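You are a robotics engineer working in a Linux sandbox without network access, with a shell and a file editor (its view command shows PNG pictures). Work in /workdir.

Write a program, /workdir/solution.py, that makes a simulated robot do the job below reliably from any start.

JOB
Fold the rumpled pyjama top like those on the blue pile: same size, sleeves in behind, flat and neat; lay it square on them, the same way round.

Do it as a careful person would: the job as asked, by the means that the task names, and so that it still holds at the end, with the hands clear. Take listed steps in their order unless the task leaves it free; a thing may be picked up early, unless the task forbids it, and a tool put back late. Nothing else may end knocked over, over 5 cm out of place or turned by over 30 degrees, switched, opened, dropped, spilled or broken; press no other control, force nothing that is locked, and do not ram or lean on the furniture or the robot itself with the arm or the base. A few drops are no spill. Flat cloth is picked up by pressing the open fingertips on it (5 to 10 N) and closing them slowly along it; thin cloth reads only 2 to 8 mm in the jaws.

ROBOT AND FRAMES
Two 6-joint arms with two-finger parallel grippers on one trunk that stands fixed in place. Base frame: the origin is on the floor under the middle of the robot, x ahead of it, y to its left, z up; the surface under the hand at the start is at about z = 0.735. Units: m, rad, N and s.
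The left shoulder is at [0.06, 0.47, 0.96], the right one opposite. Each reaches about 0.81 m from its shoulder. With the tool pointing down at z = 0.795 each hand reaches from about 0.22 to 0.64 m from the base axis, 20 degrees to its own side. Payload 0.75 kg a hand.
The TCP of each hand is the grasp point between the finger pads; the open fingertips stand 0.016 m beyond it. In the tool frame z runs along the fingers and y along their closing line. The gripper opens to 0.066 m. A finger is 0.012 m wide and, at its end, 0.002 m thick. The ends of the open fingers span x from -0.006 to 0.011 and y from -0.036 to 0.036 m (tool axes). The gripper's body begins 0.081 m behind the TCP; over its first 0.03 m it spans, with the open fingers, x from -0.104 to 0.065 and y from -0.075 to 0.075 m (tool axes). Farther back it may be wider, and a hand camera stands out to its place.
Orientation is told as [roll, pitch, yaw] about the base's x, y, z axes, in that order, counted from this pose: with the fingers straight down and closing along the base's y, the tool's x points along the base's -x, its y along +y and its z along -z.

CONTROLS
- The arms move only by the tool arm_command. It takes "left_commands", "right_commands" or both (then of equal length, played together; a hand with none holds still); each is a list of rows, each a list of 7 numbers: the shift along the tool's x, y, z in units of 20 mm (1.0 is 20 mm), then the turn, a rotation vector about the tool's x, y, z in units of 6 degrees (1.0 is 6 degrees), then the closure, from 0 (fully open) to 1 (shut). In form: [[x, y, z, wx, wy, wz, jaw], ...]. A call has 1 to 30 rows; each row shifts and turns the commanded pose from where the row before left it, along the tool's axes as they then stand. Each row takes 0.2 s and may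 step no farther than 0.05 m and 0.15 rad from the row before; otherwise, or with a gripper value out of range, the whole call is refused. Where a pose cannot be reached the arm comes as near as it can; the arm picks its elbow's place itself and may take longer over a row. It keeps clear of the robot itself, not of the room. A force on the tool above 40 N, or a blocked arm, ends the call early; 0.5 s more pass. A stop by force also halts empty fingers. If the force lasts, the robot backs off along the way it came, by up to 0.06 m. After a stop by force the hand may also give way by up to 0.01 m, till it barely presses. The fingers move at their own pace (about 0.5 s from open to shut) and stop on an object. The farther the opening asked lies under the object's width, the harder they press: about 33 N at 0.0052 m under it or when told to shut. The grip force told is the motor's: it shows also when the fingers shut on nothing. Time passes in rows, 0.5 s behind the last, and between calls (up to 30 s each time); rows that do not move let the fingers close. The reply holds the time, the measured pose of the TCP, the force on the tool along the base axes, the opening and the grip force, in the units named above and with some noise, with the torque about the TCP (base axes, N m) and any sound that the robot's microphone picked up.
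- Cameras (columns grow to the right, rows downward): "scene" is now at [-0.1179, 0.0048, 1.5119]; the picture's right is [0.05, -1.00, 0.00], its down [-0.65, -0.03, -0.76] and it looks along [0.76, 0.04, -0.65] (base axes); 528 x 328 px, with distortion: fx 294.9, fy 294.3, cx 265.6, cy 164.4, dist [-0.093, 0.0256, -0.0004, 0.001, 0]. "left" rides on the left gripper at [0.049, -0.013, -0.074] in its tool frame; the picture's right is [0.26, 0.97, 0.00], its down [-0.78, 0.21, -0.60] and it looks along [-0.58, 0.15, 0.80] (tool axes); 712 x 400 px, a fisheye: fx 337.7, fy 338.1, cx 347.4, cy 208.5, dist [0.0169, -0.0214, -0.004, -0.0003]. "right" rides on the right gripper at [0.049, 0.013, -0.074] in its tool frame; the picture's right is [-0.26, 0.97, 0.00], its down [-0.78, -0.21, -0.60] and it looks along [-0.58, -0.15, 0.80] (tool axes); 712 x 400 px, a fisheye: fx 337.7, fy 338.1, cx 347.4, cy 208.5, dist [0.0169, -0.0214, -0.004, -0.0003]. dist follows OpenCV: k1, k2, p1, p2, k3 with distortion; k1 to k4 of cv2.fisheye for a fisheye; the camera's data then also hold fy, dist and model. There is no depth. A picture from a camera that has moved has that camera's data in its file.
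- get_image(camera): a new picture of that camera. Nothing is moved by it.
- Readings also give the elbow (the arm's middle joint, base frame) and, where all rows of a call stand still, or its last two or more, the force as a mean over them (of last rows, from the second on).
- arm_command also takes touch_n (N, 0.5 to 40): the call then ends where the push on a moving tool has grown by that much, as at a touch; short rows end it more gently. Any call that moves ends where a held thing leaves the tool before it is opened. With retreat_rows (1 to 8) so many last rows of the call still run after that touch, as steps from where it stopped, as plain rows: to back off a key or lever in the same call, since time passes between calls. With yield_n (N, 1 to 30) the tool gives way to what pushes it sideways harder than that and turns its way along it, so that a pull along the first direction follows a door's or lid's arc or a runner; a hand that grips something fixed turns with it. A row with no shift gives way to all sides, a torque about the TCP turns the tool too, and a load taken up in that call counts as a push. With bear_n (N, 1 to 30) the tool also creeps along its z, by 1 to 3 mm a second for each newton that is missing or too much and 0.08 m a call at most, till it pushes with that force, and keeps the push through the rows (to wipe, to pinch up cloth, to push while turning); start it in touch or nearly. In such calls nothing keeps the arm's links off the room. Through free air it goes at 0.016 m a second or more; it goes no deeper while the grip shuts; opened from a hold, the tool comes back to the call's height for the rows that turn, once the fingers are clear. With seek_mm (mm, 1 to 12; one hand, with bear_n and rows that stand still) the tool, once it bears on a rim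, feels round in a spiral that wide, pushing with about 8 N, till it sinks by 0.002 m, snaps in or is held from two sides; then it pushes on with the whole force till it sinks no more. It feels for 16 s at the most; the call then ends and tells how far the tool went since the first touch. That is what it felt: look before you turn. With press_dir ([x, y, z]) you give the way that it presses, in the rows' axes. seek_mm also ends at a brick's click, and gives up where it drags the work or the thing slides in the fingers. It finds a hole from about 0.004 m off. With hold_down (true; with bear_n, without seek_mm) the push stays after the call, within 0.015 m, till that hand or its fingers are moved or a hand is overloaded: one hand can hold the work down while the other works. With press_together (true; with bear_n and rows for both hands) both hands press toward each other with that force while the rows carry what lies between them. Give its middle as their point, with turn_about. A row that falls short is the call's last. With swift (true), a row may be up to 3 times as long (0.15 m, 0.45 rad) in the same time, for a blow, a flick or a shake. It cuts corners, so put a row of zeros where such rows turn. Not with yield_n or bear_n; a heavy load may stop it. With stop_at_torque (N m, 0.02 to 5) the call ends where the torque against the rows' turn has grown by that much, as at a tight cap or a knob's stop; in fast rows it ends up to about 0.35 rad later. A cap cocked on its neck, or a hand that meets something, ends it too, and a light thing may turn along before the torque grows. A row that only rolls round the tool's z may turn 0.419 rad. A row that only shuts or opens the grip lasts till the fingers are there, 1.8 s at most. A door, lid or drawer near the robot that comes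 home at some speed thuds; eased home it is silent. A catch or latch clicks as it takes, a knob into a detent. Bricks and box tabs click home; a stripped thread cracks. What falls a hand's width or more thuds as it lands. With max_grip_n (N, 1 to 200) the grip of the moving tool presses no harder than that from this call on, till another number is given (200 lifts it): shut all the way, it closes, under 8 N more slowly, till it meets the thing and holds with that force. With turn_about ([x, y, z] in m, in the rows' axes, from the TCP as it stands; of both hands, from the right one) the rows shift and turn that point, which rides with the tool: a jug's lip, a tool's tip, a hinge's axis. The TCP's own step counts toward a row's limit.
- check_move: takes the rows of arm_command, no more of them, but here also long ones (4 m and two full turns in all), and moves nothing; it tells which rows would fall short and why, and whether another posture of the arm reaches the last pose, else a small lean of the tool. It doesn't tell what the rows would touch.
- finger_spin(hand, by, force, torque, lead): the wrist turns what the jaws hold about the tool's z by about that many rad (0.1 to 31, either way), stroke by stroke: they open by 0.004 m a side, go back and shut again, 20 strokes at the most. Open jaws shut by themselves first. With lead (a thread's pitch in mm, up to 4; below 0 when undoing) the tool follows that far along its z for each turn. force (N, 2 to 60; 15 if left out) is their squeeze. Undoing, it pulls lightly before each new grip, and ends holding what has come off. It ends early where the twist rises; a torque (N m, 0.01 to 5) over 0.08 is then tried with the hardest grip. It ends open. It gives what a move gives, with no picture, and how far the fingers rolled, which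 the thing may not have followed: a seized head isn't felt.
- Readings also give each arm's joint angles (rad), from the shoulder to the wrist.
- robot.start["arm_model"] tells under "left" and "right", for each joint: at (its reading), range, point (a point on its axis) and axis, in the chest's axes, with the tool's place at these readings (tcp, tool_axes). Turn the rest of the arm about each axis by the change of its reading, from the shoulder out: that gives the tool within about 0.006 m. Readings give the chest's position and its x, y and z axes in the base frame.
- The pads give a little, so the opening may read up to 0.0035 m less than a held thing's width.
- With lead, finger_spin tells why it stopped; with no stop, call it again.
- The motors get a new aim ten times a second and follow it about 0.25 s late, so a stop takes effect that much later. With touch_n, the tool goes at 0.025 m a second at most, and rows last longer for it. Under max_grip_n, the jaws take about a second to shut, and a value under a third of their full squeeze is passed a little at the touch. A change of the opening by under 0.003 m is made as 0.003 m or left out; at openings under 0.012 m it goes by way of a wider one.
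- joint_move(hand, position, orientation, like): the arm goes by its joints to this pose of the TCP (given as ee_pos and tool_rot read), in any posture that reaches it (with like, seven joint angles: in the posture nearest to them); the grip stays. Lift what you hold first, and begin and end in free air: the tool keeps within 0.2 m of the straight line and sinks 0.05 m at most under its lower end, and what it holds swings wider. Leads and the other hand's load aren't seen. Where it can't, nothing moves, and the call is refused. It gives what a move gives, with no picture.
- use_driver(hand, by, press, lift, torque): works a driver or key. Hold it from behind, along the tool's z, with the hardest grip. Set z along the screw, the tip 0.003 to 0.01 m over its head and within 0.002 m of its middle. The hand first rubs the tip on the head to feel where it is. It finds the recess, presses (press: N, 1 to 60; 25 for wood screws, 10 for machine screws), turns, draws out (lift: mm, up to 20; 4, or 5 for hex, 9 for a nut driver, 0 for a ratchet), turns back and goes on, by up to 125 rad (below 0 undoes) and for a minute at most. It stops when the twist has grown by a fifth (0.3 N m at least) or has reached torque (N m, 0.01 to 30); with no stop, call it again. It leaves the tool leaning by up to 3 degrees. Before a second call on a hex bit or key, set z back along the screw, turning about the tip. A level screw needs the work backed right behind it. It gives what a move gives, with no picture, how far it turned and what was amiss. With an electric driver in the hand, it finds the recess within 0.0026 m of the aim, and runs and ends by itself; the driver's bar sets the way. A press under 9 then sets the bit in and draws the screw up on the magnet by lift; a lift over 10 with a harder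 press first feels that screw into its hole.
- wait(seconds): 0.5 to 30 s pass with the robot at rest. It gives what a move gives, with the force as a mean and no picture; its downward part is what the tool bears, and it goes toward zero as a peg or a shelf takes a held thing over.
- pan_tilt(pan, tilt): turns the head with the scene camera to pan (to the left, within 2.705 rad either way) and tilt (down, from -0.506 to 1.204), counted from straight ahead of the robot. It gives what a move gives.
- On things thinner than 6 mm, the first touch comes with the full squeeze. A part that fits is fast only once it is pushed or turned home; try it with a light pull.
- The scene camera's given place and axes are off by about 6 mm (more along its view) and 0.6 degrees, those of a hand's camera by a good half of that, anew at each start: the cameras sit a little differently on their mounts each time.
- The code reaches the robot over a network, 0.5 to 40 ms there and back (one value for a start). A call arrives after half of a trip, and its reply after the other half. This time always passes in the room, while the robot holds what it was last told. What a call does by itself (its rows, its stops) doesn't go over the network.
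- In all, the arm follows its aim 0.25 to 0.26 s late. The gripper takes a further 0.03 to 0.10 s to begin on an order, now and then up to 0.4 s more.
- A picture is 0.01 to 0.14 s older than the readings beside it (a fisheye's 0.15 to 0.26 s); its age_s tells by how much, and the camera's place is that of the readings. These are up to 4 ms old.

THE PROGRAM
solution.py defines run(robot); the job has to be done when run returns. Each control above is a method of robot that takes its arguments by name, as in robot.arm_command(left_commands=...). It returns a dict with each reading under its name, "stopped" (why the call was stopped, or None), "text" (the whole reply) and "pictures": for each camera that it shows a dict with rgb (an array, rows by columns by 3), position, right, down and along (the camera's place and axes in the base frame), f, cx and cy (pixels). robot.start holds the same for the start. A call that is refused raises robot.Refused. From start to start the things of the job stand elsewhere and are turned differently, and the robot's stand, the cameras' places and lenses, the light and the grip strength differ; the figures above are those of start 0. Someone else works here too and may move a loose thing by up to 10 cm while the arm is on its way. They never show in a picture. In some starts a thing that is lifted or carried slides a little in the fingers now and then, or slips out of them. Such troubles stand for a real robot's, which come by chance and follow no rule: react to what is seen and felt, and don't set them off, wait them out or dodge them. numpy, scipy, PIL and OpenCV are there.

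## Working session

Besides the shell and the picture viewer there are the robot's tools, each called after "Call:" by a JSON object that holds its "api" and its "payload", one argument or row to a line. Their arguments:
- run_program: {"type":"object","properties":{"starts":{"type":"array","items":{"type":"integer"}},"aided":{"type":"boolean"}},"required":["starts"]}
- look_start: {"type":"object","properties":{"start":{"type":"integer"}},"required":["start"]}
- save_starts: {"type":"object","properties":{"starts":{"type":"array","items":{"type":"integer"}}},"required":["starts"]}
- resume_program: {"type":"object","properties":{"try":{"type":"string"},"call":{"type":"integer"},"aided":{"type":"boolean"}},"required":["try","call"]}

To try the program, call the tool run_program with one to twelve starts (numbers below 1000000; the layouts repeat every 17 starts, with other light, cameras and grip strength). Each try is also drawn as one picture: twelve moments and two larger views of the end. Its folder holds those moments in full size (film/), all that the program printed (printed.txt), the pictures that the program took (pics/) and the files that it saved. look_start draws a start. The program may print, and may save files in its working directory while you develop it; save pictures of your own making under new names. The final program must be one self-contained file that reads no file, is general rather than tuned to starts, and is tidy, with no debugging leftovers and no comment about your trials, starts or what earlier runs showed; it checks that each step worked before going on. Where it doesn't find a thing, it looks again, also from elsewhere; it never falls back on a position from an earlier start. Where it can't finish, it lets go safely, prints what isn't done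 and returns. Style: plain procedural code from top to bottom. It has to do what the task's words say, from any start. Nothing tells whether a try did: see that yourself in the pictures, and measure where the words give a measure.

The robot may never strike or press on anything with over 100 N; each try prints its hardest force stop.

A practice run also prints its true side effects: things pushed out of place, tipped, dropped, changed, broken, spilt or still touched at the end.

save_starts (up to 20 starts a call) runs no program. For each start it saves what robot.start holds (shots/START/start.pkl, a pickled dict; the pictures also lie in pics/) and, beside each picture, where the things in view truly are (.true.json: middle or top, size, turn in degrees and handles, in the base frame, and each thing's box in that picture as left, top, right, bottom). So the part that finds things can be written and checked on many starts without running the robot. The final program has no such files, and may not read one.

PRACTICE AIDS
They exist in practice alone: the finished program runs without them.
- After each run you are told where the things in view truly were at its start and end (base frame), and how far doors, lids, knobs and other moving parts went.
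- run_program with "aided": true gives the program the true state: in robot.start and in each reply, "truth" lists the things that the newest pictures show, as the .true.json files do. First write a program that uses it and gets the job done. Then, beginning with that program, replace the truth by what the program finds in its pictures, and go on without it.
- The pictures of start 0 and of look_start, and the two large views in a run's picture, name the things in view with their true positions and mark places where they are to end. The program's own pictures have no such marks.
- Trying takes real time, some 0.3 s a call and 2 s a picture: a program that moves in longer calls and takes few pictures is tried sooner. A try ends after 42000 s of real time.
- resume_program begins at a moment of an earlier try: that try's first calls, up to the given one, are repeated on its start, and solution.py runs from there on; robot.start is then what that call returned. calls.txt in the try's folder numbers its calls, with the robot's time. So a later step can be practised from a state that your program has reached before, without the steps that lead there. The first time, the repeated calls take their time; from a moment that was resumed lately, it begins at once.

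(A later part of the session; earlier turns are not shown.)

View /workdir/runs/032_start8/film.png

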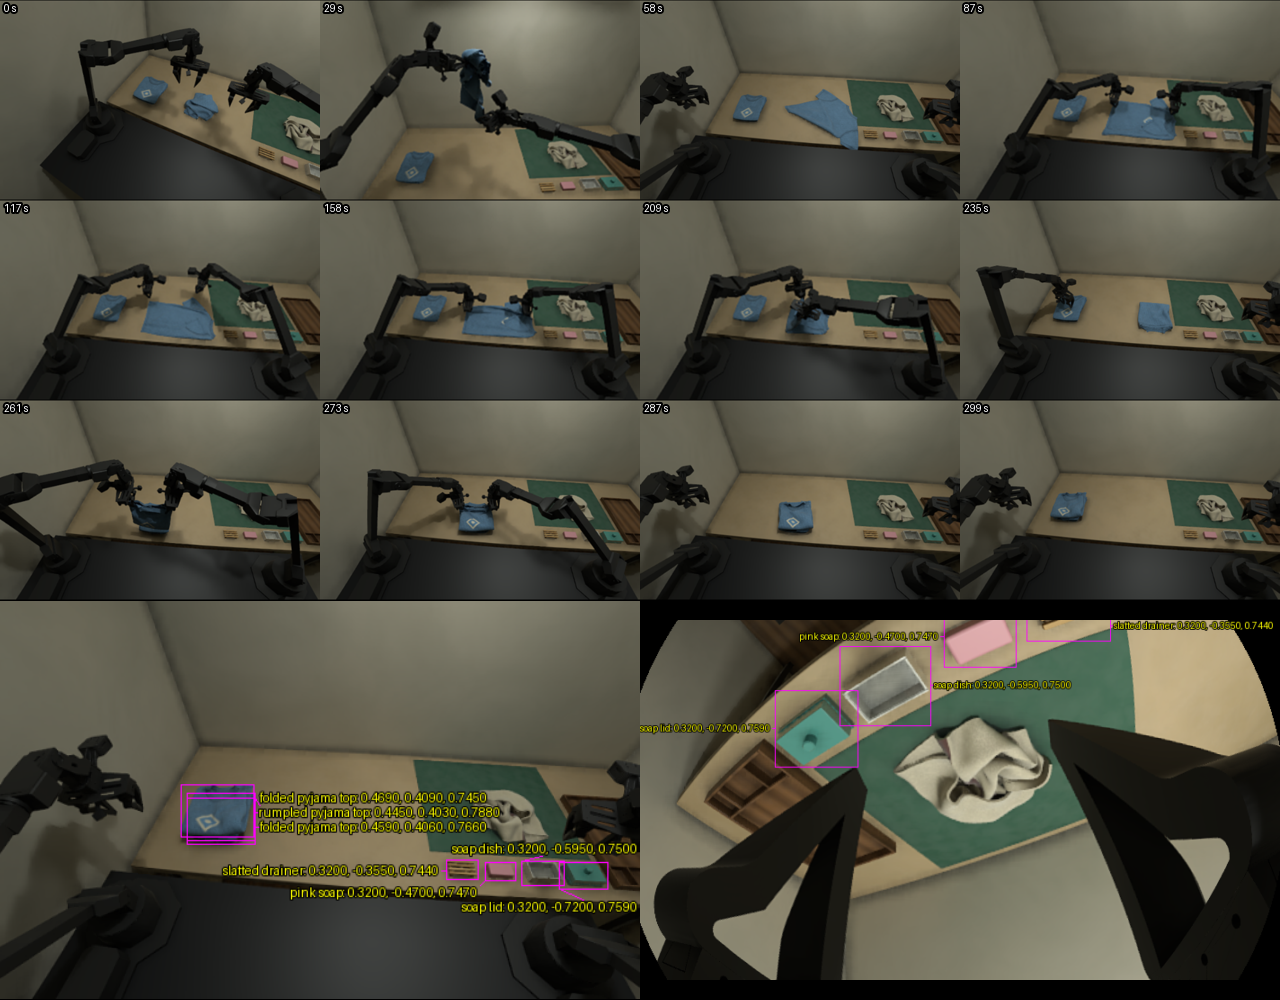

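```bash
cd /workdir/dev && cat hooks.py xr.py ev.sh two.py pw.py pk.py air2.py hv.py sv.py fits.py | head -250; ls /workdir/runs/032_start8 /workdir/runs/032_start8/film
```

```text
# ======== dev hooks
import time as _time, pickle as _pickle
_LOG = open('log.txt', 'w')
_T0 = _time.time()
np.set_printoptions(precision=3, suppress=True, linewidth=220)
def note(*a):
    print(f"{state['reading']['t']:6.1f} {_time.time()-_T0:5.0f}", *a, file=_LOG, flush=True)
def _short(v):
    if isinstance(v, np.ndarray): return str(v) if v.size < 10 else f'<{v.shape}>'
    if isinstance(v, dict): return '<pic>' if 'rgb' in v else '{' + ', '.join(f'{k}:{_short(x)}' for k, x in v.items()) + '}'
    if isinstance(v, (list, tuple)): return '(' + ', '.join(_short(x) for x in v[:8]) + ')'
    if isinstance(v, (float, np.floating)): return f'{v:.3f}'
    return str(v)
def _trace(name):
    f = globals()[name]
    def g(*a, **k):
        r = f(*a, **k)
        note('<', name, _short(a)[:150], '->', _short(r)[:400])
        return r
    globals()[name] = g
class _Spy:
    def __init__(self, robot): self.robot, self.start, self.Refused, self.n = robot, robot.start, robot.Refused, 0
    def __getattr__(self, name):
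        def call(**k):
            r = getattr(self.robot, name)(**k); self.n += 1
            if name == 'get_image':
                T = [t for t in r.get('truth', []) if 'rumpled py' in t['name']]
                if T: state['truth'] = T[0]
                P = [t for t in r.get('truth', []) if t['name'].startswith('folded py')]
                if P: state['true_pile'] = P
                import glob, os
                last = sorted(glob.glob('pics/*' + k['camera'] + '.png'))[-1:]
                note(f'  #{self.n} pic', [os.path.basename(x)[:-4] for x in last], *([T[0].get('own_corners'), T[0].get('neck'), T[0].get('lies_open')] if T else []), *(['pile'] + [(*t['centre'], t['yaw'] + 90) for t in P] if k['camera'] == 'scene' else []))
            elif name == 'arm_command':
                s = ''
                for h in HANDS:
                    if h + '_commands' in k:
                        p = np.array(r[h + '_ee_pos'])
                        s += f" {h[0]}{p} e{np.round((p - state['aim'][h][0]) * 1000)} F{np.round(r[h + '_contact_force'])} w{r[h + '_width'] * 1000:.1f} q4={r[h + '_joint angles'][4]:.1f}"
                extra = [l for l in r['text'].split('\n') if not l.startswith(('left_', 'right_', 'chest', 'head', 't:', 'left joints', 'right joints', 'stops so'))]
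                state['reading'] = r
                note(f'  #{self.n}', len(next(v for q, v in k.items() if 'commands' in q)), s, *(['!!'] + extra if extra else []))
            return r
        return call
_run = run
def run(robot):
    for n in TRACE: _trace(n)
    try:
        _run(_Spy(robot))
    except Exception:
        import traceback
        note(traceback.format_exc()); print('EXC', traceback.format_exc().splitlines()[-1][:150])
    finally:
        _pickle.dump({k: v for k, v in state.items() if k != 'robot'}, open('state.pkl', 'wb'))


def resume(robot, src=None, jaws=(0.0, 0.0)):
    state.clear()
    try:
        state.update(_pickle.load(open(f'/workdir/runs/{src}/state.pkl', 'rb')))
    except Exception as e:
        print('no state', e)
        state.update(cast={}, edge=0.25)
    state.update(robot=robot, reading=robot.start, aim={}, ways={h: np.zeros(2) for h in HANDS}, jaw=dict(zip(HANDS, jaws)))
    state.setdefault('home', None); state.setdefault('stacked', False)
    state.pop('head', None)
    for hand in HANDS:
        aim_as_measured(hand)
    if not state['cast']:
        for c in ('scene',) + HANDS: learn_table_colour(picture(c))
def corners():
    table_picture()
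    return np.array(state['truth']['own_corners'])[:, :2]
def away(hands=HANDS):
    follow({h: (place(h) + 0.1 * UP, angles_of(h)) for h in hands}, {h: (np.array([0.36, SIDE[h] * 0.36, 1.02]), tilted(0.2), 0.0) for h in hands})
def carry(goals, height):
    """fingertips to the spots at that height, keeping the tool's yaw"""
    leg = {}
    for h, spot in goals.items():
        closing = heading(tool_axes(h, *state['aim'][h])[:, 1])
        ang = pinch_angles(h, spot, closing, angles_of(h)[2])
        if ang is None: ang = angles_of(h)
        leg[h] = (over(h, spot, ang, height), ang)
    return leg
#!/bin/bash
# ev.sh RUN [START...] : events only
r=$(printf %03d $1); shift; ds="$@"; [ -z "$ds" ] && ds=$(ls -d /workdir/runs/${r}_start* | sed 's/.*start//')
for s in $ds; do echo "== $s"; grep -E "< (take_lowest|sleeve_hand|spread_heap|pinch|find_packet|turn_over|fold_|lay_on|slide|return_pile)| fit |ready|widths|square|hanging|!!|Trace|Error|bare|drawn" /workdir/runs/${r}_start$s/log.txt | sed -E 's/^ *([0-9]+)\.[0-9] +[0-9]+/\1/; s/< (\w+) .*-> /\1=/; s/ lane.*//; s/ (hem|nec|sho|sid|sle)-?1:1.0//g; s/#[0-9]+ [0-9]+ .*!!/!!/; s/\[ */[/g; s/  */ /g; s/True/T/g; s/False/F/g; s/np.float64//g; s/take_lowest/tl/; s/\{left.*//' | grep -v -E "pinch=T|(turn_over|fold_side|fold_hem_over|slide|lay_on_pile|spread_heap)=T|sleeve_hand" | cut -c1-${W:-130} | tr '\n' '|'; echo; done
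# two.py RUN:START:n,n,n RUN:START:n,n ... : like look.py over several runs
exec(open('/workdir/dev/tst.py').read())
Z = int(os.environ.get('Z', 400)); C = eval(os.environ.get('C', '(0.42,-0.03)')); half = int(os.environ.get('H', 105)); ims = []
for arg in sys.argv[1:]:
    r, s, ns = arg.split(':'); run = f'/workdir/runs/{int(r):03d}_start{s}'
    for n in ns.split(','):
        f = glob.glob(f'{run}/pics/{int(n):03d}_*.png')[0] if n != 'L' else sorted(glob.glob(f'{run}/pics/*scene.png'), key=lambda x: int(os.path.basename(x).split('_')[0]))[-1]
        k = os.path.basename(f)[:-4]
        p = load(f); im = np.clip(p['rgb'] * min(2.2, 205 / np.percentile(p['rgb'], 85)), 0, 255).astype(np.uint8)
        if 'scene' in k:
            hv = int(half * 0.62); c = project(p, np.array([*C, 0.76])); x0, y0 = int(np.clip(c[0] - half, 0, 528 - 2 * half)), int(np.clip(c[1] - hv, 0, 328 - 2 * hv))
            sc = Z / (2 * half); im = cv2.resize(im[y0:y0 + 2 * hv, x0:x0 + 2 * half], None, fx=sc, fy=sc, interpolation=cv2.INTER_CUBIC)
        else: im = cv2.resize(np.ascontiguousarray(im[::-1, ::-1][:, 33:679]), (Z, int(Z * 0.62)), interpolation=cv2.INTER_AREA)
        cv2.putText(im, f'{r}/{s} {k}', (3, 14), 0, 0.45, (255, 0, 0)); ims.append(im)
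sheet(ims, int(os.environ.get('COLS', 4)))
# pw.py RUN... : jaw widths (mm) at and after every pinch, with the hand's pose (env K = kind filter)
exec(open('/workdir/dev/tst.py').read())
CAM={'left':np.array([[0.26,0.97,0],[-0.78,0.21,-0.6],[-0.58,0.15,0.8]]),'right':np.array([[-0.26,0.97,0],[-0.78,-0.21,-0.6],[-0.58,-0.15,0.8]])}
for r in sys.argv[1:]:
  for run in sorted(glob.glob(f'/workdir/runs/{int(r):03d}_start*')):
    L=open(run+'/log.txt').read().split('\n'); last={}; ang=0; var=''
    for i,l in enumerate(L):
        m=re.search(r"pic \['(\d+_(left|right))'\]",l)
        if m: last[m.group(2)]=m.group(1)
        m=re.search(r" fit \S+ \[.*?\] (-?\d+)",l)
        if m: ang=int(m.group(1))
        m=re.search(r" variant (.*)",l)
        if m: var=m.group(1)
        if '< pinch' in l:
            kind=next((re.search(r'< (\w+)',x).group(1) for x in L[i+1:] if re.search(r'< (turn_over|fold_side|fold_hem_over|lay_on_pile)',x)),'?')
            if os.environ.get('K','') not in kind or 'False' in l[-7:]: continue
            W=[]
            for x in [x for x in L[i-1:i+14] if re.search(r'#\d+ \d+ ',x)]:
                w=re.findall(r' w(-?[\d.]+)',x)
                if len(w)<2 or float(w[0])>15: break
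                W.append(w)
            if not W: continue
            s=f"{run[-11:].split('/')[-1].replace('_start','/'):7}{float(l.split()[0]):4.0f} {kind[:9]:9} {var}"
            for k,h in enumerate(HANDS):
                p=load(f'{run}/pics/{last[h]}.png'); R=Rotation.from_matrix(camera_axes(p).T@CAM[h]).as_matrix(); P=[float(v) for v in re.search(h[0]+r'\[([^\]]*)\] e',L[i-1]).group(1).split()]
                rad=arm_heading(h,P); d=lambda a: int(np.degrees(wrap(2*a)/2))
                s+=f" | r{np.linalg.norm(P[:2]-SHOULDER[h][:2]):.2f} cl-rad{d(heading(R[:,1])-rad):4} miss{d(heading(R[:,1])-np.radians(ang+90)):4} pitch{int(np.degrees(np.arccos(-R[2,2]))):3} w {W[0][k]} {W[-1][k]}"
            print(s)
# pk.py RUN:START ... : packet measures against truth
exec(open('/workdir/dev/tst.py').read())
def note(*a): pass
ims=[]
for arg in sys.argv[1:]:
    r,s=arg.split(':'); run=f'/workdir/runs/{int(r):03d}_start{s}'; L=open(run+'/log.txt').read().split('\n')
    for l in L:
        m=re.search(r"^ *([\d.]+).*pic \['(\w+_scene)'\](.*)",l)
        if m: name=m.group(2); t=float(m.group(1)); nums=[float(x) for x in re.findall(r'-?\d+\.?\d*',m.group(3).split('pile')[0])]
        m=re.search(r"^ *[\d.]+ +\d+ pile .*array\(\[(.*)\]\).*float64\((.*)\)",l)
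        if m: pile=dict(centre=np.array([float(x) for x in m.group(1).split(',')]),angle=float(m.group(2)))
        m=re.search(r"< find_packet .*angle:(-?[\d.]+)",l)
        if not m: continue
        state.update(pickle.load(open(run+'/state.pkl','rb'))); state.update(pile=pile,stacked=False)
        pic=remounted(load(f'{run}/pics/{name}.png'),state['mount']); out=[]
        for lo,hi in ((0.008,0.008),(0.002,0.014)):
            mask=cloth_map(pic,TABLE_Z+lo)[0]&cloth_map(pic,TABLE_Z+hi)[0]; mask=largest(ndimage.binary_opening(mask&~pile_shadow(pic,pile,TABLE_Z+0.008,0.012),np.ones((3,3))))
            p=find_packet(mask,float(m.group(1))); out.append(p)
        T=np.array(nums[:15]).reshape(5,3); a,b=box_coordinates(p['centre'],p['angle'],T[:,:2])
        print(arg,name,round(np.degrees(p['angle'])),out[0]['size'],p['size'],round(p['fill'],3),'gap',(a[4]-a[:2]),'neck',a[4].round(3),b[4].round(3),'hem across',b[:2].mean().round(3))
# air2.py RUN : every air grasp: true lowest corner, estimates, TCP at closing
exec(open('/workdir/dev/tst.py').read())
F=lambda s: np.array([float(x) for x in re.findall(r'-?\d+\.?\d*',s)])
mm=lambda v: 'None' if v is None else '('+' '.join(f'{x*1000:.0f}' for x in v)+')'
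for run in sorted(glob.glob(f'/workdir/runs/{int(sys.argv[1]):03d}_start*')):
    if len(sys.argv)>2 and run.split('start')[-1] not in sys.argv[2:]: continue
    print('==',run.split('/')[-1]); est=None; T=None; pics=[]; n=0
    for l in open(run+'/log.txt'):
        m=re.search(r"pic \['(\d+)_(\w+)'\](.*)",l)
        if m:
            v=F(m.group(3).split('pile')[0])
            if len(v)>=15: T=v[:15].reshape(5,3)
            if m.group(2)!='scene': pics.append(m.group(1))
        if '< lowest_from_hand' in l: n+=1
        m=re.search(r'< find_lowest \((\w+)\) -> (.*)',l)
        if m:
            hand={'l':'r','r':'l'}[m.group(1)[0]]; k=T[:,2].argmin(); low=T[k]
            est=None if 'None' in m.group(2) else F(m.group(2)); views=n; n=0
            if est is None: print(l.split()[0],hand,'none',views,pics[-3:])
        m=re.search(r'#\d+ 1  ([lr])\[([^\]]*)\] e.* w(-?[\d.]+)',l)
        if m and est is not None and m.group(1)==hand and float(m.group(3))<30:
            print(l.split()[0],hand,','.join(pics[-views:]),'true',k,mm(low),'est',mm(est-low),'tcp',mm(F(m.group(2))-low),'w',m.group(3)); est=None
# hv.py RUN START:n,n,n ... : hand pictures turned upright with truth corners
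exec(open('/workdir/dev/tst.py').read())
ims=[]; r=int(sys.argv[1]); sc=float(os.environ.get('SC',0.6))
for arg in sys.argv[2:]:
    s,ns=arg.split(':'); run=f'/workdir/runs/{r:03d}_start{s}'; P=dict(pics_of(run))
    for n in ns.split(','):
        f=glob.glob(f'{run}/pics/{int(n):03d}_*.png')[0]; name=os.path.basename(f)[:-4]; pic=load(f)
        im=marked(pic,P.get(name),min(2.5,190/np.percentile(pic['rgb'],85)))
        if pic['camera']!='scene':
            hz=[project(pic,pic['position']+at(direction(a),0)) for a in np.arange(0,6.28,0.05) if at(direction(a),0)@pic['along']>0.3]
            for q in hz: cv2.circle(im,tuple(int(v) for v in q),1,(255,255,255),-1)
            im=cv2.resize(np.ascontiguousarray(im[::-1,::-1][:,90:640]),None,fx=sc,fy=sc,interpolation=cv2.INTER_AREA)
        else: im=np.ascontiguousarray(im[:240,100:430])
        cv2.putText(im,f'{s} {name}',(3,14),0,0.5,(255,255,0)); ims.append(im)
sheet(ims,int(os.environ.get('COLS',4)))
# sv.py RUN START[:from:to] ... : top views of all survey pictures (hands parked), with truth corners
exec(open('/workdir/dev/tst.py').read())
ims=[]; r=int(sys.argv[1]); cell=float(os.environ.get('CELL',0.002)); X=eval(os.environ.get('X','(0.22,0.76)')); Y=eval(os.environ.get('Y','(-0.38,0.26)'))
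for arg in sys.argv[2:]:
    s,*rng=arg.split(':'); a,b=(float(rng[0]),float(rng[1])) if rng else (0,1e9)
    run=f'/workdir/runs/{r:03d}_start{s}'; st=pickle.load(open(run+'/state.pkl','rb')); L=open(run+'/log.txt').read().split('\n')
    for i,l in enumerate(L[:-1]):
        m=re.search(r"^ *([\d.]+).*pic \['(\w+_scene)'\](.*)",l)
        if not m or not a<=float(m.group(1))<=b or not re.search(r'\d (pile \{|square)',L[i+1]): continue
        nums=[float(x) for x in re.findall(r'-?\d+\.?\d*',m.group(3).split('pile')[0])]
        im=top_view(remounted(load(f'{run}/pics/{m.group(2)}.png'),st['mount']),np.array(nums[:15]).reshape(5,3) if len(nums)>=15 else None,x=X,y=Y,cell=cell,z=float(os.environ.get('ZZ',0.74)))
        cv2.putText(im,f'{s} t{float(m.group(1)):.0f} #{m.group(2)[:3]}',(3,14),0,0.5,(255,0,0)); ims.append(im)
sheet(ims,int(os.environ.get('COLS',6)))
# fits.py RUN START:t0:t1 ... : surveys with the fit drawn (folded from env FOLD or guessed from the log)
exec(open('/workdir/dev/tst.py').read())
def note(*a): pass
ims=[]; r=int(sys.argv[1])
for arg in sys.argv[2:]:
    s,*rng=arg.split(':'); a,b=(float(rng[0]),float(rng[1])) if rng else (0,1e9)
    run=f'/workdir/runs/{r:03d}_start{s}'; L=open(run+'/log.txt').read().split('\n'); name=None; n=0
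    for i,l in enumerate(L[:-1]):
        m=re.search(r"^ *([\d.]+).*pic \['(\w+_scene)'\](.*)",l)
        if m: name=m.group(2); t=float(m.group(1)); nums=[float(x) for x in re.findall(r'-?\d+\.?\d*',m.group(3).split('pile')[0])]
        m=re.search(r"^ *[\d.]+ +\d+ pile .*array\(\[(.*)\]\).*float64\((.*)\)",l)
        if m: pile=dict(centre=np.array([float(x) for x in m.group(1).split(',')]),angle=float(m.group(2)))
        if '< spread_heap' in l: n=0
        if '< turn_over' in l and 'True' in l[-8:]: n=1
        if not re.search(r'^ *[\d.]+ +\d+ fit ',l) or not a<=t<=b: continue
        folded=(-1,1) if 'widths' in L[i+1] else (-1,) if n else ()
        state.update(pickle.load(open(run+'/state.pkl','rb'))); state.update(pile=pile,stacked=False)
        pic=remounted(load(f'{run}/pics/{name}.png'),state['mount']); z=0.738
        mask,blue=cloth_map(pic,z); mask=largest(ndimage.binary_opening(mask&~pile_shadow(pic,pile,z,0.012),np.ones((3,3))))
        fit=fit_top(mask,folded,-np.pi/2+0.3*(not n))
        im=map_image(pic); P,_,_=outline_samples(folded)
        for q in cellxy(on_top(fit,fit.get('points',P))): im[q[1],q[0]]=(255,0,0)
        if len(nums)>=15:
            for k,q in enumerate(np.array(nums[:15]).reshape(5,3)): cv2.circle(im,tuple(int(v) for v in cellxy(q[:2])),2,COL[k],-1)
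        im=np.ascontiguousarray(im[::-1,::-1][70:355,200:520])
        for k,x in enumerate((f'{s} t{t:.0f} '+shows(fit)).split('\n')): cv2.putText(im,x,(3,11+12*k),0,0.38,(0,0,0))
        ims.append(im)
sheet(ims,int(os.environ.get('COLS',5)))
/workdir/runs/032_start8:
calls.txt
film
film.png
log.txt
pics
printed.txt
solution.py
state.pkl

/workdir/runs/032_start8/film:
00_0s.png
01_29s.png
02_58s.png
03_87s.png
04_117s.png
05_158s.png
06_209s.png
07_235s.png
08_261s.png
09_273s.png
10_287s.png
11_299s.png
```

```bash
cd /workdir/dev && for s in 0 8 13; do echo == $s; awk '$1>'$([ $s = 13 ] && echo 190 || echo 242) /workdir/runs/032_start$s/log.txt | cut -c1-250; done
```

```text
== 0
 244.4  1322   #146 12  l[0.242 0.502 1.023] e[ 2.  2. -7.] F[ 3. -1. -8.] w65.9 q4=0.0 r[ 0.241 -0.5    1.028] e[ 1. -0. -2.] F[-4.  2. -4.] w65.9 q4=-0.0
 244.4  1322   #147 pic ['169_scene'] [[0.364, -0.098, 0.758], [0.343, -0.224, 0.754], [0.429, -0.12, 0.749], [0.4, -0.183, 0.74]] [0.33, -0.127, 0.737] 0.3 pile
 244.4  1323 pile {'score': np.float32(1.1530101), 'centre': array([0.384, 0.1  ]), 'angle': np.float64(0.0)}
 244.4  1323 < find_packet (<(380, 581)>, 3.139) -> {centre:[ 0.439 -0.136], angle:3.157, size:[0.218 0.199], fill:0.967}
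 249.3  1326   #148 18  l[ 0.345 -0.06   0.788] e[-0. -0. -7.] F[ 1. -3.  5.] w57.0 q4=-0.2 r[ 0.353 -0.221  0.79 ] e[-6. -2. -5.] F[2. 1. 5.] w57.0 q4=-0.4
 249.3  1327   #149 pic ['171_left'] [[0.364, -0.098, 0.758], [0.343, -0.224, 0.754], [0.429, -0.12, 0.749], [0.4, -0.183, 0.74]] [0.33, -0.127, 0.737] 0.3
 249.3  1327 < find_again (<pic>, {pic:<pic>, mask:<(380, 581)>, print:<(380, 581)>, hidden:<(380, 581)>, z:0.743}, [ 0.349 -0.063]) -> [-0.007 -0.002]
 249.3  1328   #150 pic ['172_right'] [[0.364, -0.098, 0.758], [0.343, -0.224, 0.754], [0.429, -0.12, 0.749], [0.4, -0.183, 0.74]] [0.33, -0.127, 0.737] 0.3
 249.3  1328 < find_again (<pic>, {pic:<pic>, mask:<(380, 581)>, print:<(380, 581)>, hidden:<(380, 581)>, z:0.743}, [ 0.363 -0.216]) -> [-0.002 -0.019]
 250.5  1333   #151 2  l[ 0.339 -0.06   0.774] e[1. 1. 1.] F[ 4. -7.  5.] w57.0 q4=-0.2 r[ 0.356 -0.235  0.774] e[-1.  2.  1.] F[1. 2. 6.] w57.0 q4=-0.4
 254.2  1378   #152 13  l[ 0.341 -0.064  0.755] e[  2.  -4. -11.] F[-1. -1.  9.] w2.9 q4=-0.2 r[ 0.362 -0.236  0.753] e[  6.  -1. -13.] F[-8. -5. 19.] w5.1 q4=-0.5
 254.2  1378 < pinch ({left:{spot:[ 0.345 -0.067], yaw:1.586, lean:[ 0.261 -0.036], out:[-1.    -0.015], dip:0.260, opening:0.058, cost:0.002, inner:[ 0.378 -0.062], offse -> True
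 254.2  1379   #153 pic ['175_scene'] [[0.354, -0.096, 0.745], [0.361, -0.22, 0.747], [0.42, -0.118, 0.749], [0.391, -0.182, 0.74]] [0.329, -0.123, 0.741] 0.28 pile (0.398, 0.098, 0.766, -2.0) (0.409, 0.099, 0.745, -5.0)
 254.2  1379 bare 0 1366
 254.2  1381   #154 pic ['176_scene'] [[0.354, -0.096, 0.745], [0.361, -0.22, 0.747], [0.42, -0.118, 0.749], [0.391, -0.182, 0.74]] [0.329, -0.123, 0.741] 0.28 pile (0.398, 0.098, 0.766, -2.0) (0.409, 0.099, 0.745, -5.0)
 254.2  1382   #155 pic ['177_left'] [[0.354, -0.096, 0.745], [0.361, -0.22, 0.747], [0.42, -0.118, 0.749], [0.391, -0.182, 0.74]] [0.329, -0.123, 0.741] 0.28
 254.2  1384   #156 pic ['178_right'] [[0.354, -0.096, 0.745], [0.361, -0.22, 0.747], [0.42, -0.118, 0.749], [0.391, -0.182, 0.74]] [0.329, -0.123, 0.741] 0.28
 257.0  1436   #157 10  l[ 0.418 -0.065  1.001] e[ 4. -3. -7.] F[-0.  3. -8.] w2.6 q4=-0.8 r[ 0.451 -0.234  1.006] e[ 8.  1. -7.] F[-10.  -6.  -5.] w4.5 q4=-0.2
 260.0  1490   #158 12  l[0.283 0.176 1.006] e[ 6. -3. -5.] F[  8. -13.   1.] w2.6 q4=0.0 r[ 0.296 -0.003  0.994] e[13.  1. -6.] F[ -8. -18.  -6.] w4.5 q4=0.0
 260.8  1502   #159 1  l[0.279 0.18  1.012] e[1. 1. 1.] F[  9. -12.   2.] w2.6 q4=0.0 r[ 0.281 -0.007  1.   ] e[-2. -2.  0.] F[10. 18.  4.] w4.5 q4=0.0
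 260.8  1503   #160 pic ['182_scene'] [[0.34, -0.016, 0.883], [0.281, 0.007, 0.992], [0.306, 0.103, 0.908], [0.257, 0.043, 0.889]] [0.27, 0.112, 1.004] 0.13 pile (0.398, 0.098, 0.766, -2.0) (0.409, 0.099, 0.745, -5.0)
 263.8  1560   #161 12  l[0.426 0.178 0.812] e[-3. -1. -3.] F[-13.   8.   3.] w2.6 q4=0.0 r[ 0.419 -0.001  0.815] e[-4.  3.  0.] F[-15. -18.   1.] w4.5 q4=0.0
 264.6  1577   #162 1  l[0.43  0.177 0.814] e[ 0. -1. -1.] F[-11.   8.   1.] w2.6 q4=0.0 r[ 0.424 -0.005  0.814] e[ 1. -1. -1.] F[-1. -0.  2.] w4.5 q4=0.0
 264.6  1579   #163 pic ['185_scene'] [[0.366, -0.015, 0.736], [0.423, 0.008, 0.805], [0.346, 0.099, 0.793], [0.317, 0.049, 0.815]] [0.431, 0.108, 0.814] 0.22 pile (0.398, 0.098, 0.766, -2.0) (0.409, 0.099, 0.745, -5.0)
 264.6  1579 print [0.314 0.101] [0.336 0.102]
 266.3  1613   #164 5  l[0.471 0.177 0.815] e[ 1. -2.  0.] F[-14.  10.   2.] w16.3 q4=0.0 r[ 0.464 -0.006  0.814] e[ 1. -2. -1.] F[-10. -10.   1.] w15.7 q4=0.0
 267.6  1632   #165 4  l[0.472 0.178 0.917] e[ 2. -1.  2.] F[-1.  1. -7.] w16.3 q4=0.0 r[ 0.464 -0.008  0.915] e[ 1. -4. -0.] F[ 7.  7. -4.] w15.7 q4=0.0
 267.6  1632 < lay_on_pile ({pic:<pic>, mask:<(380, 581)>, print:<(380, 581)>, hidden:<(380, 581)>, z:0.743}, {centre:[ 0.439 -0.136], angle:3.157, size:[0.218 0.199], fill:0.96 -> True
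 271.2  1635   #166 15  l[0.245 0.499 1.033] e[ 5. -1.  3.] F[10.  0.  5.] w65.9 q4=-0.0 r[ 0.243 -0.502  1.033] e[ 3. -2.  3.] F[6. 1. 2.] w65.6 q4=0.0
 271.2  1636   #167 pic ['189_scene'] [[0.366, -0.015, 0.737], [0.454, 0.012, 0.799], [0.344, 0.098, 0.793], [0.312, 0.049, 0.814]] [0.439, 0.099, 0.778] 0.24 pile
 271.2  1636 square [0.307 0.1  ] [0.336 0.102] 0.00037999999999999997
 271.2  1636   #168 pic ['190_scene'] [[0.366, -0.015, 0.737], [0.454, 0.012, 0.799], [0.344, 0.098, 0.793], [0.312, 0.049, 0.814]] [0.439, 0.099, 0.778] 0.24 pile
 271.2  1636 pile {'score': np.float32(0.8202667), 'centre': array([0.36 , 0.084]), 'angle': np.float64(0.05235987755982974)}
 275.0  1645   #169 14  l[0.359 0.087 0.817] e[-3.  5. -1.] F[ 3. -2.  5.] w65.9 q4=0.0
 275.0  1647   #170 pic ['192_scene'] [[0.367, -0.016, 0.737], [0.454, 0.012, 0.8], [0.345, 0.1, 0.792], [0.312, 0.049, 0.801]] [0.439, 0.099, 0.778] 0.24 pile (0.398, 0.098, 0.766, -2.0) (0.409, 0.099, 0.745, -5.0)
 275.0  1647 bare 0 1161
 279.5  1771   #171 19  l[0.383 0.322 0.799] e[ -0.  -9. -19.] F[  9. -13.  18.] w65.9 q4=0.0
 280.8  1804   #172 4  l[0.38  0.331 0.904] e[-3.  1. -5.] F[-1.  0. -8.] w65.9 q4=0.0
 280.8  1804 < slide (left, {score:0.820, centre:[0.36  0.084], angle:0.052}, 0.790, {score:1.169, centre:[0.38  0.316], angle:0.000}) -> True
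 283.0  1807   #173 8  l[0.236 0.504 1.024] e[-4.  4. -6.] F[ 4. -1. -8.] w65.9 q4=0.0 r[ 0.238 -0.501  1.028] e[-2. -1. -2.] F[ 6. -3.  5.] w65.6 q4=0.0
 283.0  1808   #174 pic ['196_scene'] [[0.368, 0.193, 0.737], [0.457, 0.203, 0.795], [0.369, 0.323, 0.791], [0.331, 0.284, 0.802]] [0.458, 0.307, 0.778] 0.25 pile (0.418, 0.3, 0.766, -13.0) (0.428, 0.299, 0.745, -16.0)
 283.0  1808 pile {'score': np.float32(0.7402404), 'centre': array([0.376, 0.296]), 'angle': np.float64(-0.2617993877991496)}
 283.0  1809 pile {'score': np.float32(0.7402404), 'centre': array([0.376, 0.296]), 'angle': np.float64(-0.26179938779914913)}
 283.0  1809 < return_pile () -> False
== 8
 244.7  1403   #139 12  l[0.243 0.501 1.026] e[ 3.  1. -4.] F[ 2. -1. -8.] w65.9 q4=0.0 r[ 0.238 -0.497  1.031] e[-2.  3.  1.] F[ 4.  0. -6.] w65.9 q4=-0.0
 244.7  1403   #140 pic ['164_scene'] [[0.348, -0.093, 0.752], [0.337, -0.227, 0.755], [0.443, -0.146, 0.75], [0.414, -0.201, 0.74]] [0.328, -0.158, 0.737] 0.28 pile
 244.7  1404 pile {'score': np.float32(1.1818562), 'centre': array([0.38 , 0.096]), 'angle': np.float64(0.0)}
 244.7  1404 < find_packet (<(380, 581)>, 3.139) -> {centre:[ 0.432 -0.15 ], angle:3.122, size:[0.215 0.202], fill:0.966}
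 249.4  1407   #141 18  l[ 0.349 -0.071  0.792] e[-2.  1. -3.] F[ 3. -6.  4.] w56.9 q4=-0.2 r[ 0.346 -0.23   0.792] e[-3.  0. -3.] F[2. 2. 6.] w56.9 q4=-0.4
 249.4  1408   #142 pic ['166_left'] [[0.348, -0.093, 0.752], [0.337, -0.227, 0.755], [0.443, -0.146, 0.75], [0.414, -0.201, 0.74]] [0.328, -0.158, 0.737] 0.28
 249.4  1408 < find_again (<pic>, {pic:<pic>, mask:<(380, 581)>, print:<(380, 581)>, hidden:<(380, 581)>, z:0.743}, [ 0.355 -0.076]) -> [0.01  0.007]
 249.4  1409   #143 pic ['167_right'] [[0.348, -0.093, 0.752], [0.337, -0.227, 0.755], [0.443, -0.146, 0.75], [0.414, -0.201, 0.74]] [0.328, -0.158, 0.737] 0.28
 249.4  1409 < find_again (<pic>, {pic:<pic>, mask:<(380, 581)>, print:<(380, 581)>, hidden:<(380, 581)>, z:0.743}, [ 0.353 -0.228]) -> [ 0.    -0.005]
 250.6  1419   #144 2  l[ 0.359 -0.066  0.77 ] e[-2. -2. -2.] F[ 3. -5.  4.] w56.9 q4=-0.2 r[ 0.347 -0.234  0.773] e[-1.  1.  0.] F[1. 3. 4.] w56.9 q4=-0.4
 254.2  1510   #145 13  l[ 0.367 -0.07   0.754] e[ 8. -4. -9.] F[ 4. -8. 10.] w6.6 q4=-0.2 r[ 0.354 -0.234  0.756] e[ 7.  0. -9.] F[-5. -4. 19.] w6.6 q4=-0.5
 254.2  1510 < pinch ({left:{spot:[ 0.371 -0.074], yaw:1.551, lean:[ 0.258 -0.105], out:[-1.    0.02], dip:0.260, opening:0.058, cost:0.010, inner:[ 0.384 -0.076], offset: -> True
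 254.2  1511   #146 pic ['170_scene'] [[0.364, -0.09, 0.776], [0.348, -0.226, 0.77], [0.431, -0.147, 0.75], [0.402, -0.2, 0.74]] [0.339, -0.159, 0.742] 0.25 pile (0.402, 0.093, 0.766, 0.0) (0.412, 0.096, 0.745, -2.0)
 254.2  1512 bare 0 1354
 254.2  1515   #147 pic ['171_scene'] [[0.364, -0.09, 0.776], [0.348, -0.226, 0.77], [0.431, -0.147, 0.75], [0.402, -0.2, 0.74]] [0.339, -0.159, 0.742] 0.25 pile (0.402, 0.093, 0.766, 0.0) (0.412, 0.096, 0.745, -2.0)
 254.2  1516   #148 pic ['172_left'] [[0.364, -0.09, 0.776], [0.348, -0.226, 0.77], [0.431, -0.147, 0.75], [0.402, -0.2, 0.74]] [0.339, -0.159, 0.742] 0.25
 254.2  1518   #149 pic ['173_right'] [[0.364, -0.09, 0.776], [0.348, -0.226, 0.77], [0.431, -0.147, 0.75], [0.402, -0.2, 0.74]] [0.339, -0.159, 0.742] 0.25
 257.1  1583   #150 10  l[ 0.446 -0.07   0.995] e[ 5. -1. -7.] F[ 0.  3. -8.] w6.2 q4=-0.6 r[ 0.443 -0.235  0.999] e[ 9.  1. -9.] F[-10.  -8.  -4.] w5.9 q4=-0.2
 260.0  1647   #151 12  l[0.297 0.178 0.993] e[ 5. -4. -7.] F[  9. -11.   0.] w5.9 q4=0.0 r[0.294 0.003 0.993] e[12. -3. -6.] F[ -9. -19.  -6.] w5.9 q4=0.0
 260.9  1666   #152 1  l[0.293 0.182 1.   ] e[ 1.  1. -0.] F[ 5. -6. -1.] w5.9 q4=0.0 r[0.283 0.007 1.003] e[1. 1. 4.] F[ 2.  1. -6.] w5.9 q4=0.0
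 260.9  1667   #153 pic ['177_scene'] [[0.288, 0.156, 1.022], [0.279, 0.015, 1.019], [0.293, 0.104, 0.902], [0.274, 0.048, 0.934]] [0.262, 0.087, 0.99] 0.08 pile (0.402, 0.093, 0.766, 0.0) (0.412, 0.096, 0.745, -2.0)
 263.9  1745   #154 12  l[0.432 0.182 0.812] e[-1.  1. -3.] F[-12.   7.   3.] w6.2 q4=0.0 r[0.417 0.012 0.816] e[-5.  7.  1.] F[-15. -18.   3.] w5.9 q4=0.0
 264.7  1766   #155 1  l[0.434 0.181 0.813] e[ 1. -0. -2.] F[-8.  4. -3.] w6.2 q4=0.0 r[0.422 0.005 0.813] e[-0. -0. -1.] F[17. 23. -3.] w5.9 q4=0.0
 264.7  1767   #156 pic ['180_scene'] [[0.434, 0.157, 0.834], [0.418, 0.012, 0.829], [0.346, 0.104, 0.781], [0.377, 0.052, 0.79]] [0.411, 0.085, 0.81] 0.21 pile (0.402, 0.093, 0.766, 0.0) (0.412, 0.096, 0.745, -2.0)
 264.7  1767 print [0.336 0.127] [0.335 0.097]
 267.8  1842   #157 12  l[0.281 0.15  1.006] e[ 2. -1.  6.] F[-0.  1. -8.] w5.9 q4=0.0 r[ 0.305 -0.022  1.001] e[ 3. -0.  2.] F[-10. -17.  -7.] w5.9 q4=0.0
 268.6  1857   #158 1  l[0.28  0.152 1.001] e[0. 1. 1.] F[  8. -12.   3.] w5.9 q4=0.0 r[ 0.302 -0.025  0.993] e[ 0. -3. -7.] F[10. 18.  3.] w5.9 q4=0.0
 268.6  1858   #159 pic ['183_scene'] [[0.279, 0.126, 1.022], [0.297, -0.017, 1.008], [0.306, 0.078, 0.888], [0.289, 0.025, 0.925]] [0.269, 0.053, 0.988] 0.09 pile (0.402, 0.093, 0.766, 0.0) (0.412, 0.096, 0.745, -2.0)
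 271.8  1932   #160 12  l[0.415 0.178 0.809] e[-3. -1. -5.] F[-10.   7.   3.] w6.2 q4=0.0 r[0.435 0.005 0.811] e[-4.  0. -4.] F[-12. -13.   4.] w5.9 q4=0.0
 272.6  1947   #161 1  l[0.419 0.18  0.814] e[ 1.  1. -1.] F[-3.  0. -7.] w5.9 q4=0.0 r[0.44  0.006 0.814] e[ 1.  1. -0.] F[-16. -20.   1.] w5.9 q4=0.0
 272.6  1948   #162 pic ['186_scene'] [[0.424, 0.156, 0.835], [0.434, 0.012, 0.83], [0.348, 0.083, 0.781], [0.386, 0.043, 0.792]] [0.414, 0.081, 0.811] 0.22 pile (0.404, 0.094, 0.766, 1.0) (0.414, 0.097, 0.745, -2.0)
 272.6  1948 print [0.331 0.108] [0.335 0.097]
 275.6  2012   #163 12  l[0.279 0.136 1.004] e[ 3. -2.  4.] F[-2.  0. -9.] w5.9 q4=0.0 r[ 0.316 -0.033  1.001] e[ 4. -1.  2.] F[ -8. -14.  -6.] w5.9 q4=0.0
 276.4  2024   #164 1  l[0.277 0.141 0.999] e[ 1.  2. -1.] F[  8. -13.   3.] w5.9 q4=0.0 r[ 0.312 -0.034  1.   ] e[ 1. -2.  0.] F[11. 19.  3.] w5.9 q4=0.0
 276.4  2024   #165 pic ['189_scene'] [[0.279, 0.115, 1.021], [0.306, -0.027, 1.016], [0.311, 0.064, 0.89], [0.295, 0.012, 0.928]] [0.273, 0.042, 0.989] 0.08 pile (0.404, 0.094, 0.766, 1.0) (0.414, 0.097, 0.745, -2.0)
 279.4  2086   #166 12  l[0.41  0.178 0.811] e[-2.  1. -4.] F[-11.   8.   3.] w5.9 q4=0.0 r[0.438 0.004 0.811] e[-7. -2. -4.] F[-15. -16.   3.] w5.9 q4=0.0
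 280.2  2103   #167 1  l[0.413 0.178 0.814] e[ 1.  1. -1.] F[-10.   6.   0.] w5.9 q4=0.0 r[0.449 0.009 0.82 ] e[4. 4. 5.] F[-18. -20.   0.] w5.9 q4=0.0
 280.2  2104   #168 pic ['192_scene'] [[0.421, 0.154, 0.835], [0.442, 0.014, 0.836], [0.359, 0.077, 0.782], [0.391, 0.041, 0.796]] [0.414, 0.081, 0.811] 0.22 pile (0.404, 0.094, 0.766, 1.0) (0.414, 0.097, 0.745, -2.0)
 280.2  2104 print [0.33  0.097] [0.335 0.097]
 281.8  2133   #169 5  l[0.45  0.19  0.814] e[-1.  2. -0.] F[-13.   8.   0.] w16.0 q4=0.0 r[0.485 0.019 0.819] e[2. 3. 4.] F[-17. -19.   2.] w16.0 q4=0.0
 283.2  2155   #170 4  l[0.455 0.19  0.916] e[5. 2. 1.] F[-2.  1. -7.] w16.0 q4=0.0 r[0.489 0.02  0.92 ] e[6. 3. 6.] F[ 0.  0. -7.] w16.0 q4=0.0
 283.2  2155 < lay_on_pile ({pic:<pic>, mask:<(380, 581)>, print:<(380, 581)>, hidden:<(380, 581)>, z:0.743}, {centre:[ 0.432 -0.15 ], angle:3.122, size:[0.215 0.202], fill:0.96 -> True
 286.9  2170   #171 16  l[0.24  0.502 1.035] e[-0.  2.  5.] F[ 9. -1.  4.] w65.9 q4=0.0 r[ 0.249 -0.502  1.036] e[ 9. -2.  6.] F[ 8.  1. -1.] w65.9 q4=0.0
 286.9  2170   #172 pic ['196_scene'] [[0.494, 0.171, 0.784], [0.51, 0.038, 0.787], [0.369, 0.088, 0.782], [0.402, 0.051, 0.795]] [0.452, 0.094, 0.802] 0.29 pile
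 286.9  2170 square [0.339 0.106] [0.335 0.097] 0.0
 286.9  2171   #173 pic ['197_scene'] [[0.494, 0.171, 0.784], [0.51, 0.038, 0.787], [0.369, 0.088, 0.782], [0.402, 0.051, 0.795]] [0.452, 0.094, 0.802] 0.29 pile
 286.9  2171 pile {'score': np.float32(1.2936873), 'centre': array([0.388, 0.1  ]), 'angle': np.float64(0.0)}
 290.6  2176   #174 14  l[0.391 0.099 0.815] e[ 1.  0. -3.] F[ 4. -2.  3.] w65.9 q4=0.0
 290.6  2177   #175 pic ['199_scene'] [[0.494, 0.171, 0.784], [0.51, 0.038, 0.787], [0.369, 0.088, 0.782], [0.402, 0.051, 0.795]] [0.452, 0.094, 0.803] 0.29 pile (0.404, 0.094, 0.766, 1.0) (0.414, 0.097, 0.745, -2.0)
 290.6  2177 bare 0 1158
 295.9  2297   #176 23  l[0.446 0.409 0.798] e[  6. -13. -20.] F[  7. -10.  18.] w65.1 q4=0.0
 297.2  2323   #177 4  l[0.445 0.42  0.903] e[ 5. -3. -6.] F[-1. -0. -7.] w65.9 q4=0.0
 297.2  2323 < slide (left, {score:1.294, centre:[0.388 0.1  ], angle:0.000}, 0.790, {score:1.279, centre:[0.436 0.408], angle:0.000}) -> True
 299.1  2330   #178 7  l[0.24  0.498 1.023] e[ 0. -2. -7.] F[ 8. -0.  5.] w65.9 q4=-0.0 r[ 0.238 -0.498  1.028] e[-2.  2. -2.] F[10. -2.  4.] w65.9 q4=-0.0
 299.1  2331   #179 pic ['203_scene'] [[0.549, 0.485, 0.784], [0.564, 0.35, 0.787], [0.423, 0.401, 0.782], [0.457, 0.366, 0.794]] [0.542, 0.411, 0.782] 0.29 pile (0.459, 0.406, 0.766, 0.0) (0.469, 0.409, 0.745, -2.0)
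 299.1  2331 pile {'score': np.float32(1.2896235), 'centre': array([0.44 , 0.416]), 'angle': np.float64(0.0)}
 299.1  2331 < return_pile () -> True
== 13
 192.2  1062   #114 13  l[0.24 0.5  1.02] e[ -0.  -0. -10.] F[ 4.  0. -8.] w66.0 q4=0.0 r[ 0.239 -0.501  1.029] e[-1. -1. -1.] F[ 2.  0. -7.] w65.8 q4=0.0
 192.2  1062   #115 pic ['135_scene'] [[0.349, -0.095, 0.749], [0.335, -0.195, 0.748], [0.427, -0.127, 0.746], [0.406, -0.209, 0.74]] [0.326, -0.146, 0.737] 0.29 pile
 192.2  1062 pile {'score': np.float32(1.2147436), 'centre': array([0.376, 0.092]), 'angle': np.float64(0.0)}
 192.2  1063 < find_packet (<(380, 581)>, 3.069) -> {centre:[ 0.435 -0.145], angle:3.087, size:[0.217 0.194], fill:0.974}
 196.9  1067   #116 18  l[ 0.351 -0.068  0.792] e[ 2.  1. -3.] F[ 1. -4.  5.] w57.0 q4=-0.2 r[ 0.339 -0.218  0.791] e[-3. -1. -5.] F[2. 2. 5.] w56.9 q4=-0.4
 196.9  1068   #117 pic ['137_left'] [[0.349, -0.095, 0.749], [0.335, -0.195, 0.748], [0.427, -0.127, 0.746], [0.406, -0.209, 0.74]] [0.326, -0.146, 0.737] 0.29
 196.9  1068 < find_again (<pic>, {pic:<pic>, mask:<(380, 581)>, print:<(380, 581)>, hidden:<(380, 581)>, z:0.743}, [ 0.353 -0.072]) -> [0.    0.017]
 196.9  1069   #118 pic ['138_right'] [[0.349, -0.095, 0.749], [0.335, -0.195, 0.748], [0.427, -0.127, 0.746], [0.406, -0.209, 0.74]] [0.326, -0.146, 0.737] 0.29
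 196.9  1070 < find_again (<pic>, {pic:<pic>, mask:<(380, 581)>, print:<(380, 581)>, hidden:<(380, 581)>, z:0.743}, [ 0.347 -0.215]) -> [-0.001 -0.004]
 198.0  1077   #119 2  l[ 0.35  -0.052  0.772] e[ 0. -1. -0.] F[ 10. -23.  -6.] w57.0 q4=-0.2 r[ 0.341 -0.22   0.774] e[-1.  2.  2.] F[1. 2. 6.] w56.9 q4=-0.4
 201.7  1127   #120 13  l[ 0.361 -0.06   0.761] e[11. -8. -4.] F[-10.  20.   5.] w4.5 q4=-0.2 r[ 0.347 -0.221  0.755] e[  6.  -2. -11.] F[-3. -4. 17.] w7.6 q4=-0.5
 201.7  1127 < pinch ({left:{spot:[ 0.365 -0.064], yaw:1.516, lean:[ 0.255 -0.094], out:[-0.999  0.055], dip:0.260, opening:0.058, cost:0.006, inner:[ 0.382 -0.074], offse -> True
 201.7  1128   #121 pic ['141_scene'] [[0.343, -0.093, 0.747], [0.337, -0.203, 0.757], [0.417, -0.129, 0.746], [0.392, -0.207, 0.74]] [0.321, -0.147, 0.74] 0.27 pile (0.386, 0.084, 0.766, -6.0) (0.397, 0.082, 0.745, -8.0)
 201.7  1128 bare 40 1438
 201.7  1129   #122 pic ['142_scene'] [[0.343, -0.093, 0.747], [0.337, -0.203, 0.757], [0.417, -0.129, 0.746], [0.392, -0.207, 0.74]] [0.321, -0.147, 0.74] 0.27 pile (0.386, 0.084, 0.766, -6.0) (0.397, 0.082, 0.745, -8.0)
 201.7  1131   #123 pic ['143_left'] [[0.343, -0.093, 0.747], [0.337, -0.203, 0.757], [0.417, -0.129, 0.746], [0.392, -0.207, 0.74]] [0.321, -0.147, 0.74] 0.27
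 201.7  1132   #124 pic ['144_right'] [[0.343, -0.093, 0.747], [0.337, -0.203, 0.757], [0.417, -0.129, 0.746], [0.392, -0.207, 0.74]] [0.321, -0.147, 0.74] 0.27
 204.3  1167   #125 10  l[ 0.447 -0.06   0.981] e[ 12.   2. -29.] F[ 0.  0. -7.] w3.2 q4=-0.6 r[ 0.434 -0.226  1.008] e[ 8. -0. -7.] F[-11.  -8.  -5.] w6.7 q4=-0.2
 207.3  1206   #126 12  l[0.286 0.18  0.983] e[  8.  -2. -25.] F[  8. -12.  -0.] w3.0 q4=0.0 r[0.289 0.008 1.004] e[12.  1. -2.] F[-10. -21.  -9.] w6.7 q4=0.0
 208.0  1215   #127 1  l[0.279 0.183 1.008] e[2. 1. 1.] F[-0. -1. -7.] w3.0 q4=0.0 r[0.276 0.007 1.007] e[-0. -0.  1.] F[11. 21.  6.] w6.7 q4=0.0
 208.0  1216   #128 pic ['148_scene'] [[0.263, 0.16, 0.992], [0.261, 0.028, 1.013], [0.248, 0.093, 0.922], [0.266, 0.032, 0.943]] [0.247, -0.003, 0.952] 0.13 pile (0.386, 0.084, 0.766, -6.0) (0.397, 0.082, 0.745, -8.0)
 211.0  1262   #129 12  l[0.425 0.18  0.812] e[-1. -3. -3.] F[-11.   8.   4.] w3.0 q4=0.0 r[0.418 0.01  0.816] e[-5.  3.  2.] F[-16. -20.   1.] w6.7 q4=0.0
 211.9  1276   #130 1  l[0.428 0.181 0.816] e[ 2. -1.  1.] F[ 6. -5. -6.] w3.0 q4=0.0 r[0.423 0.007 0.815] e[-0.  1.  0.] F[-11. -13.   3.] w6.7 q4=0.0
 211.9  1276   #131 pic ['151_scene'] [[0.418, 0.154, 0.802], [0.411, 0.03, 0.821], [0.351, 0.107, 0.797], [0.372, 0.04, 0.803]] [0.372, -0.006, 0.805] 0.25 pile (0.386, 0.084, 0.766, -6.0) (0.397, 0.082, 0.745, -8.0)
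 211.9  1276 print None [0.326 0.097]
 213.5  1297   #132 5  l[0.468 0.181 0.816] e[ 2. -1.  1.] F[-13.   8.   2.] w16.1 q4=0.0 r[0.461 0.006 0.812] e[-2.  0. -2.] F[-15. -15.   2.] w15.9 q4=0.0
 214.8  1313   #133 4  l[0.468 0.182 0.916] e[ 2. -1.  1.] F[-1.  1. -6.] w16.1 q4=0.0 r[0.463 0.004 0.911] e[-0. -2. -3.] F[-1. -0. -7.] w15.8 q4=0.0
 214.8  1313 < lay_on_pile ({pic:<pic>, mask:<(380, 581)>, print:<(380, 581)>, hidden:<(380, 581)>, z:0.743}, {centre:[ 0.435 -0.145], angle:3.087, size:[0.217 0.194], fill:0.97 -> True
 218.5  1323   #134 15  l[0.245 0.501 1.032] e[5. 1. 2.] F[ 9. -1.  5.] w65.8 q4=0.0 r[ 0.242 -0.502  1.028] e[ 2. -2. -2.] F[ 4.  0. -6.] w65.8 q4=0.0
 218.5  1323   #135 pic ['155_scene'] [[0.45, 0.157, 0.796], [0.493, 0.048, 0.789], [0.373, 0.101, 0.794], [0.395, 0.035, 0.803]] [0.399, -0.01, 0.81] 0.3 pile
 218.5  1324 square None [0.326 0.097] 0.000168
 218.5  1324   #136 pic ['156_scene'] [[0.45, 0.157, 0.796], [0.493, 0.048, 0.789], [0.373, 0.101, 0.794], [0.395, 0.035, 0.803]] [0.399, -0.01, 0.81] 0.3 pile
 218.5  1324 pile {'score': np.float32(0.8516686), 'centre': array([0.372, 0.088]), 'angle': np.float64(0.13089969389957457)}
 222.2  1329   #137 14  l[0.371 0.088 0.817] e[-2.  1. -1.] F[ 3. -2.  5.] w65.8 q4=0.0
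 222.2  1329   #138 pic ['158_scene'] [[0.45, 0.157, 0.796], [0.493, 0.048, 0.789], [0.372, 0.101, 0.793], [0.395, 0.036, 0.802]] [0.399, -0.009, 0.811] 0.3 pile (0.386, 0.084, 0.766, -6.0) (0.397, 0.082, 0.745, -8.0)
 222.2  1329 bare 0 1270
 227.2  1445   #139 22  l[0.576 0.306 0.801] e[ -5. -17. -17.] F[-18.  -1.  16.] w66.0 q4=0.0
 228.5  1483   #140 4  l[0.58  0.321 0.899] e[ -1.  -2. -12.] F[-1.  0. -6.] w65.8 q4=0.0
 228.5  1483 < slide (left, {score:0.852, centre:[0.372 0.088], angle:0.131}, 0.790, {score:1.352, centre:[0.568 0.312], angle:0.576}) -> True
 231.1  1488   #141 10  l[0.237 0.497 1.02 ] e[ -3.  -3. -10.] F[ 9. -0.  6.] w65.8 q4=-0.0 r[ 0.241 -0.5    1.031] e[1. 0. 1.] F[ 7. -3.  5.] w65.8 q4=0.0
 231.1  1488   #142 pic ['162_scene'] [[0.624, 0.387, 0.796], [0.7, 0.296, 0.789], [0.568, 0.31, 0.79], [0.612, 0.256, 0.801]] [0.632, 0.22, 0.813] 0.3 pile
 231.1  1489 pile {'score': np.float32(0.9850216), 'centre': array([0.572, 0.296]), 'angle': np.float64(0.4974188368183836)}
 231.1  1489 < return_pile () -> True
```

```bash
cd /workdir/dev && C="(0.39,-0.02)" H=80 COLS=4 Z=400 python3 two.py 32:8:164,170,172,173,177,180,186,192,196 32:0:169,177,178,182,185 32:13:135,143,144,148,151,155
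```

```text
(1240, 1600, 3)
```

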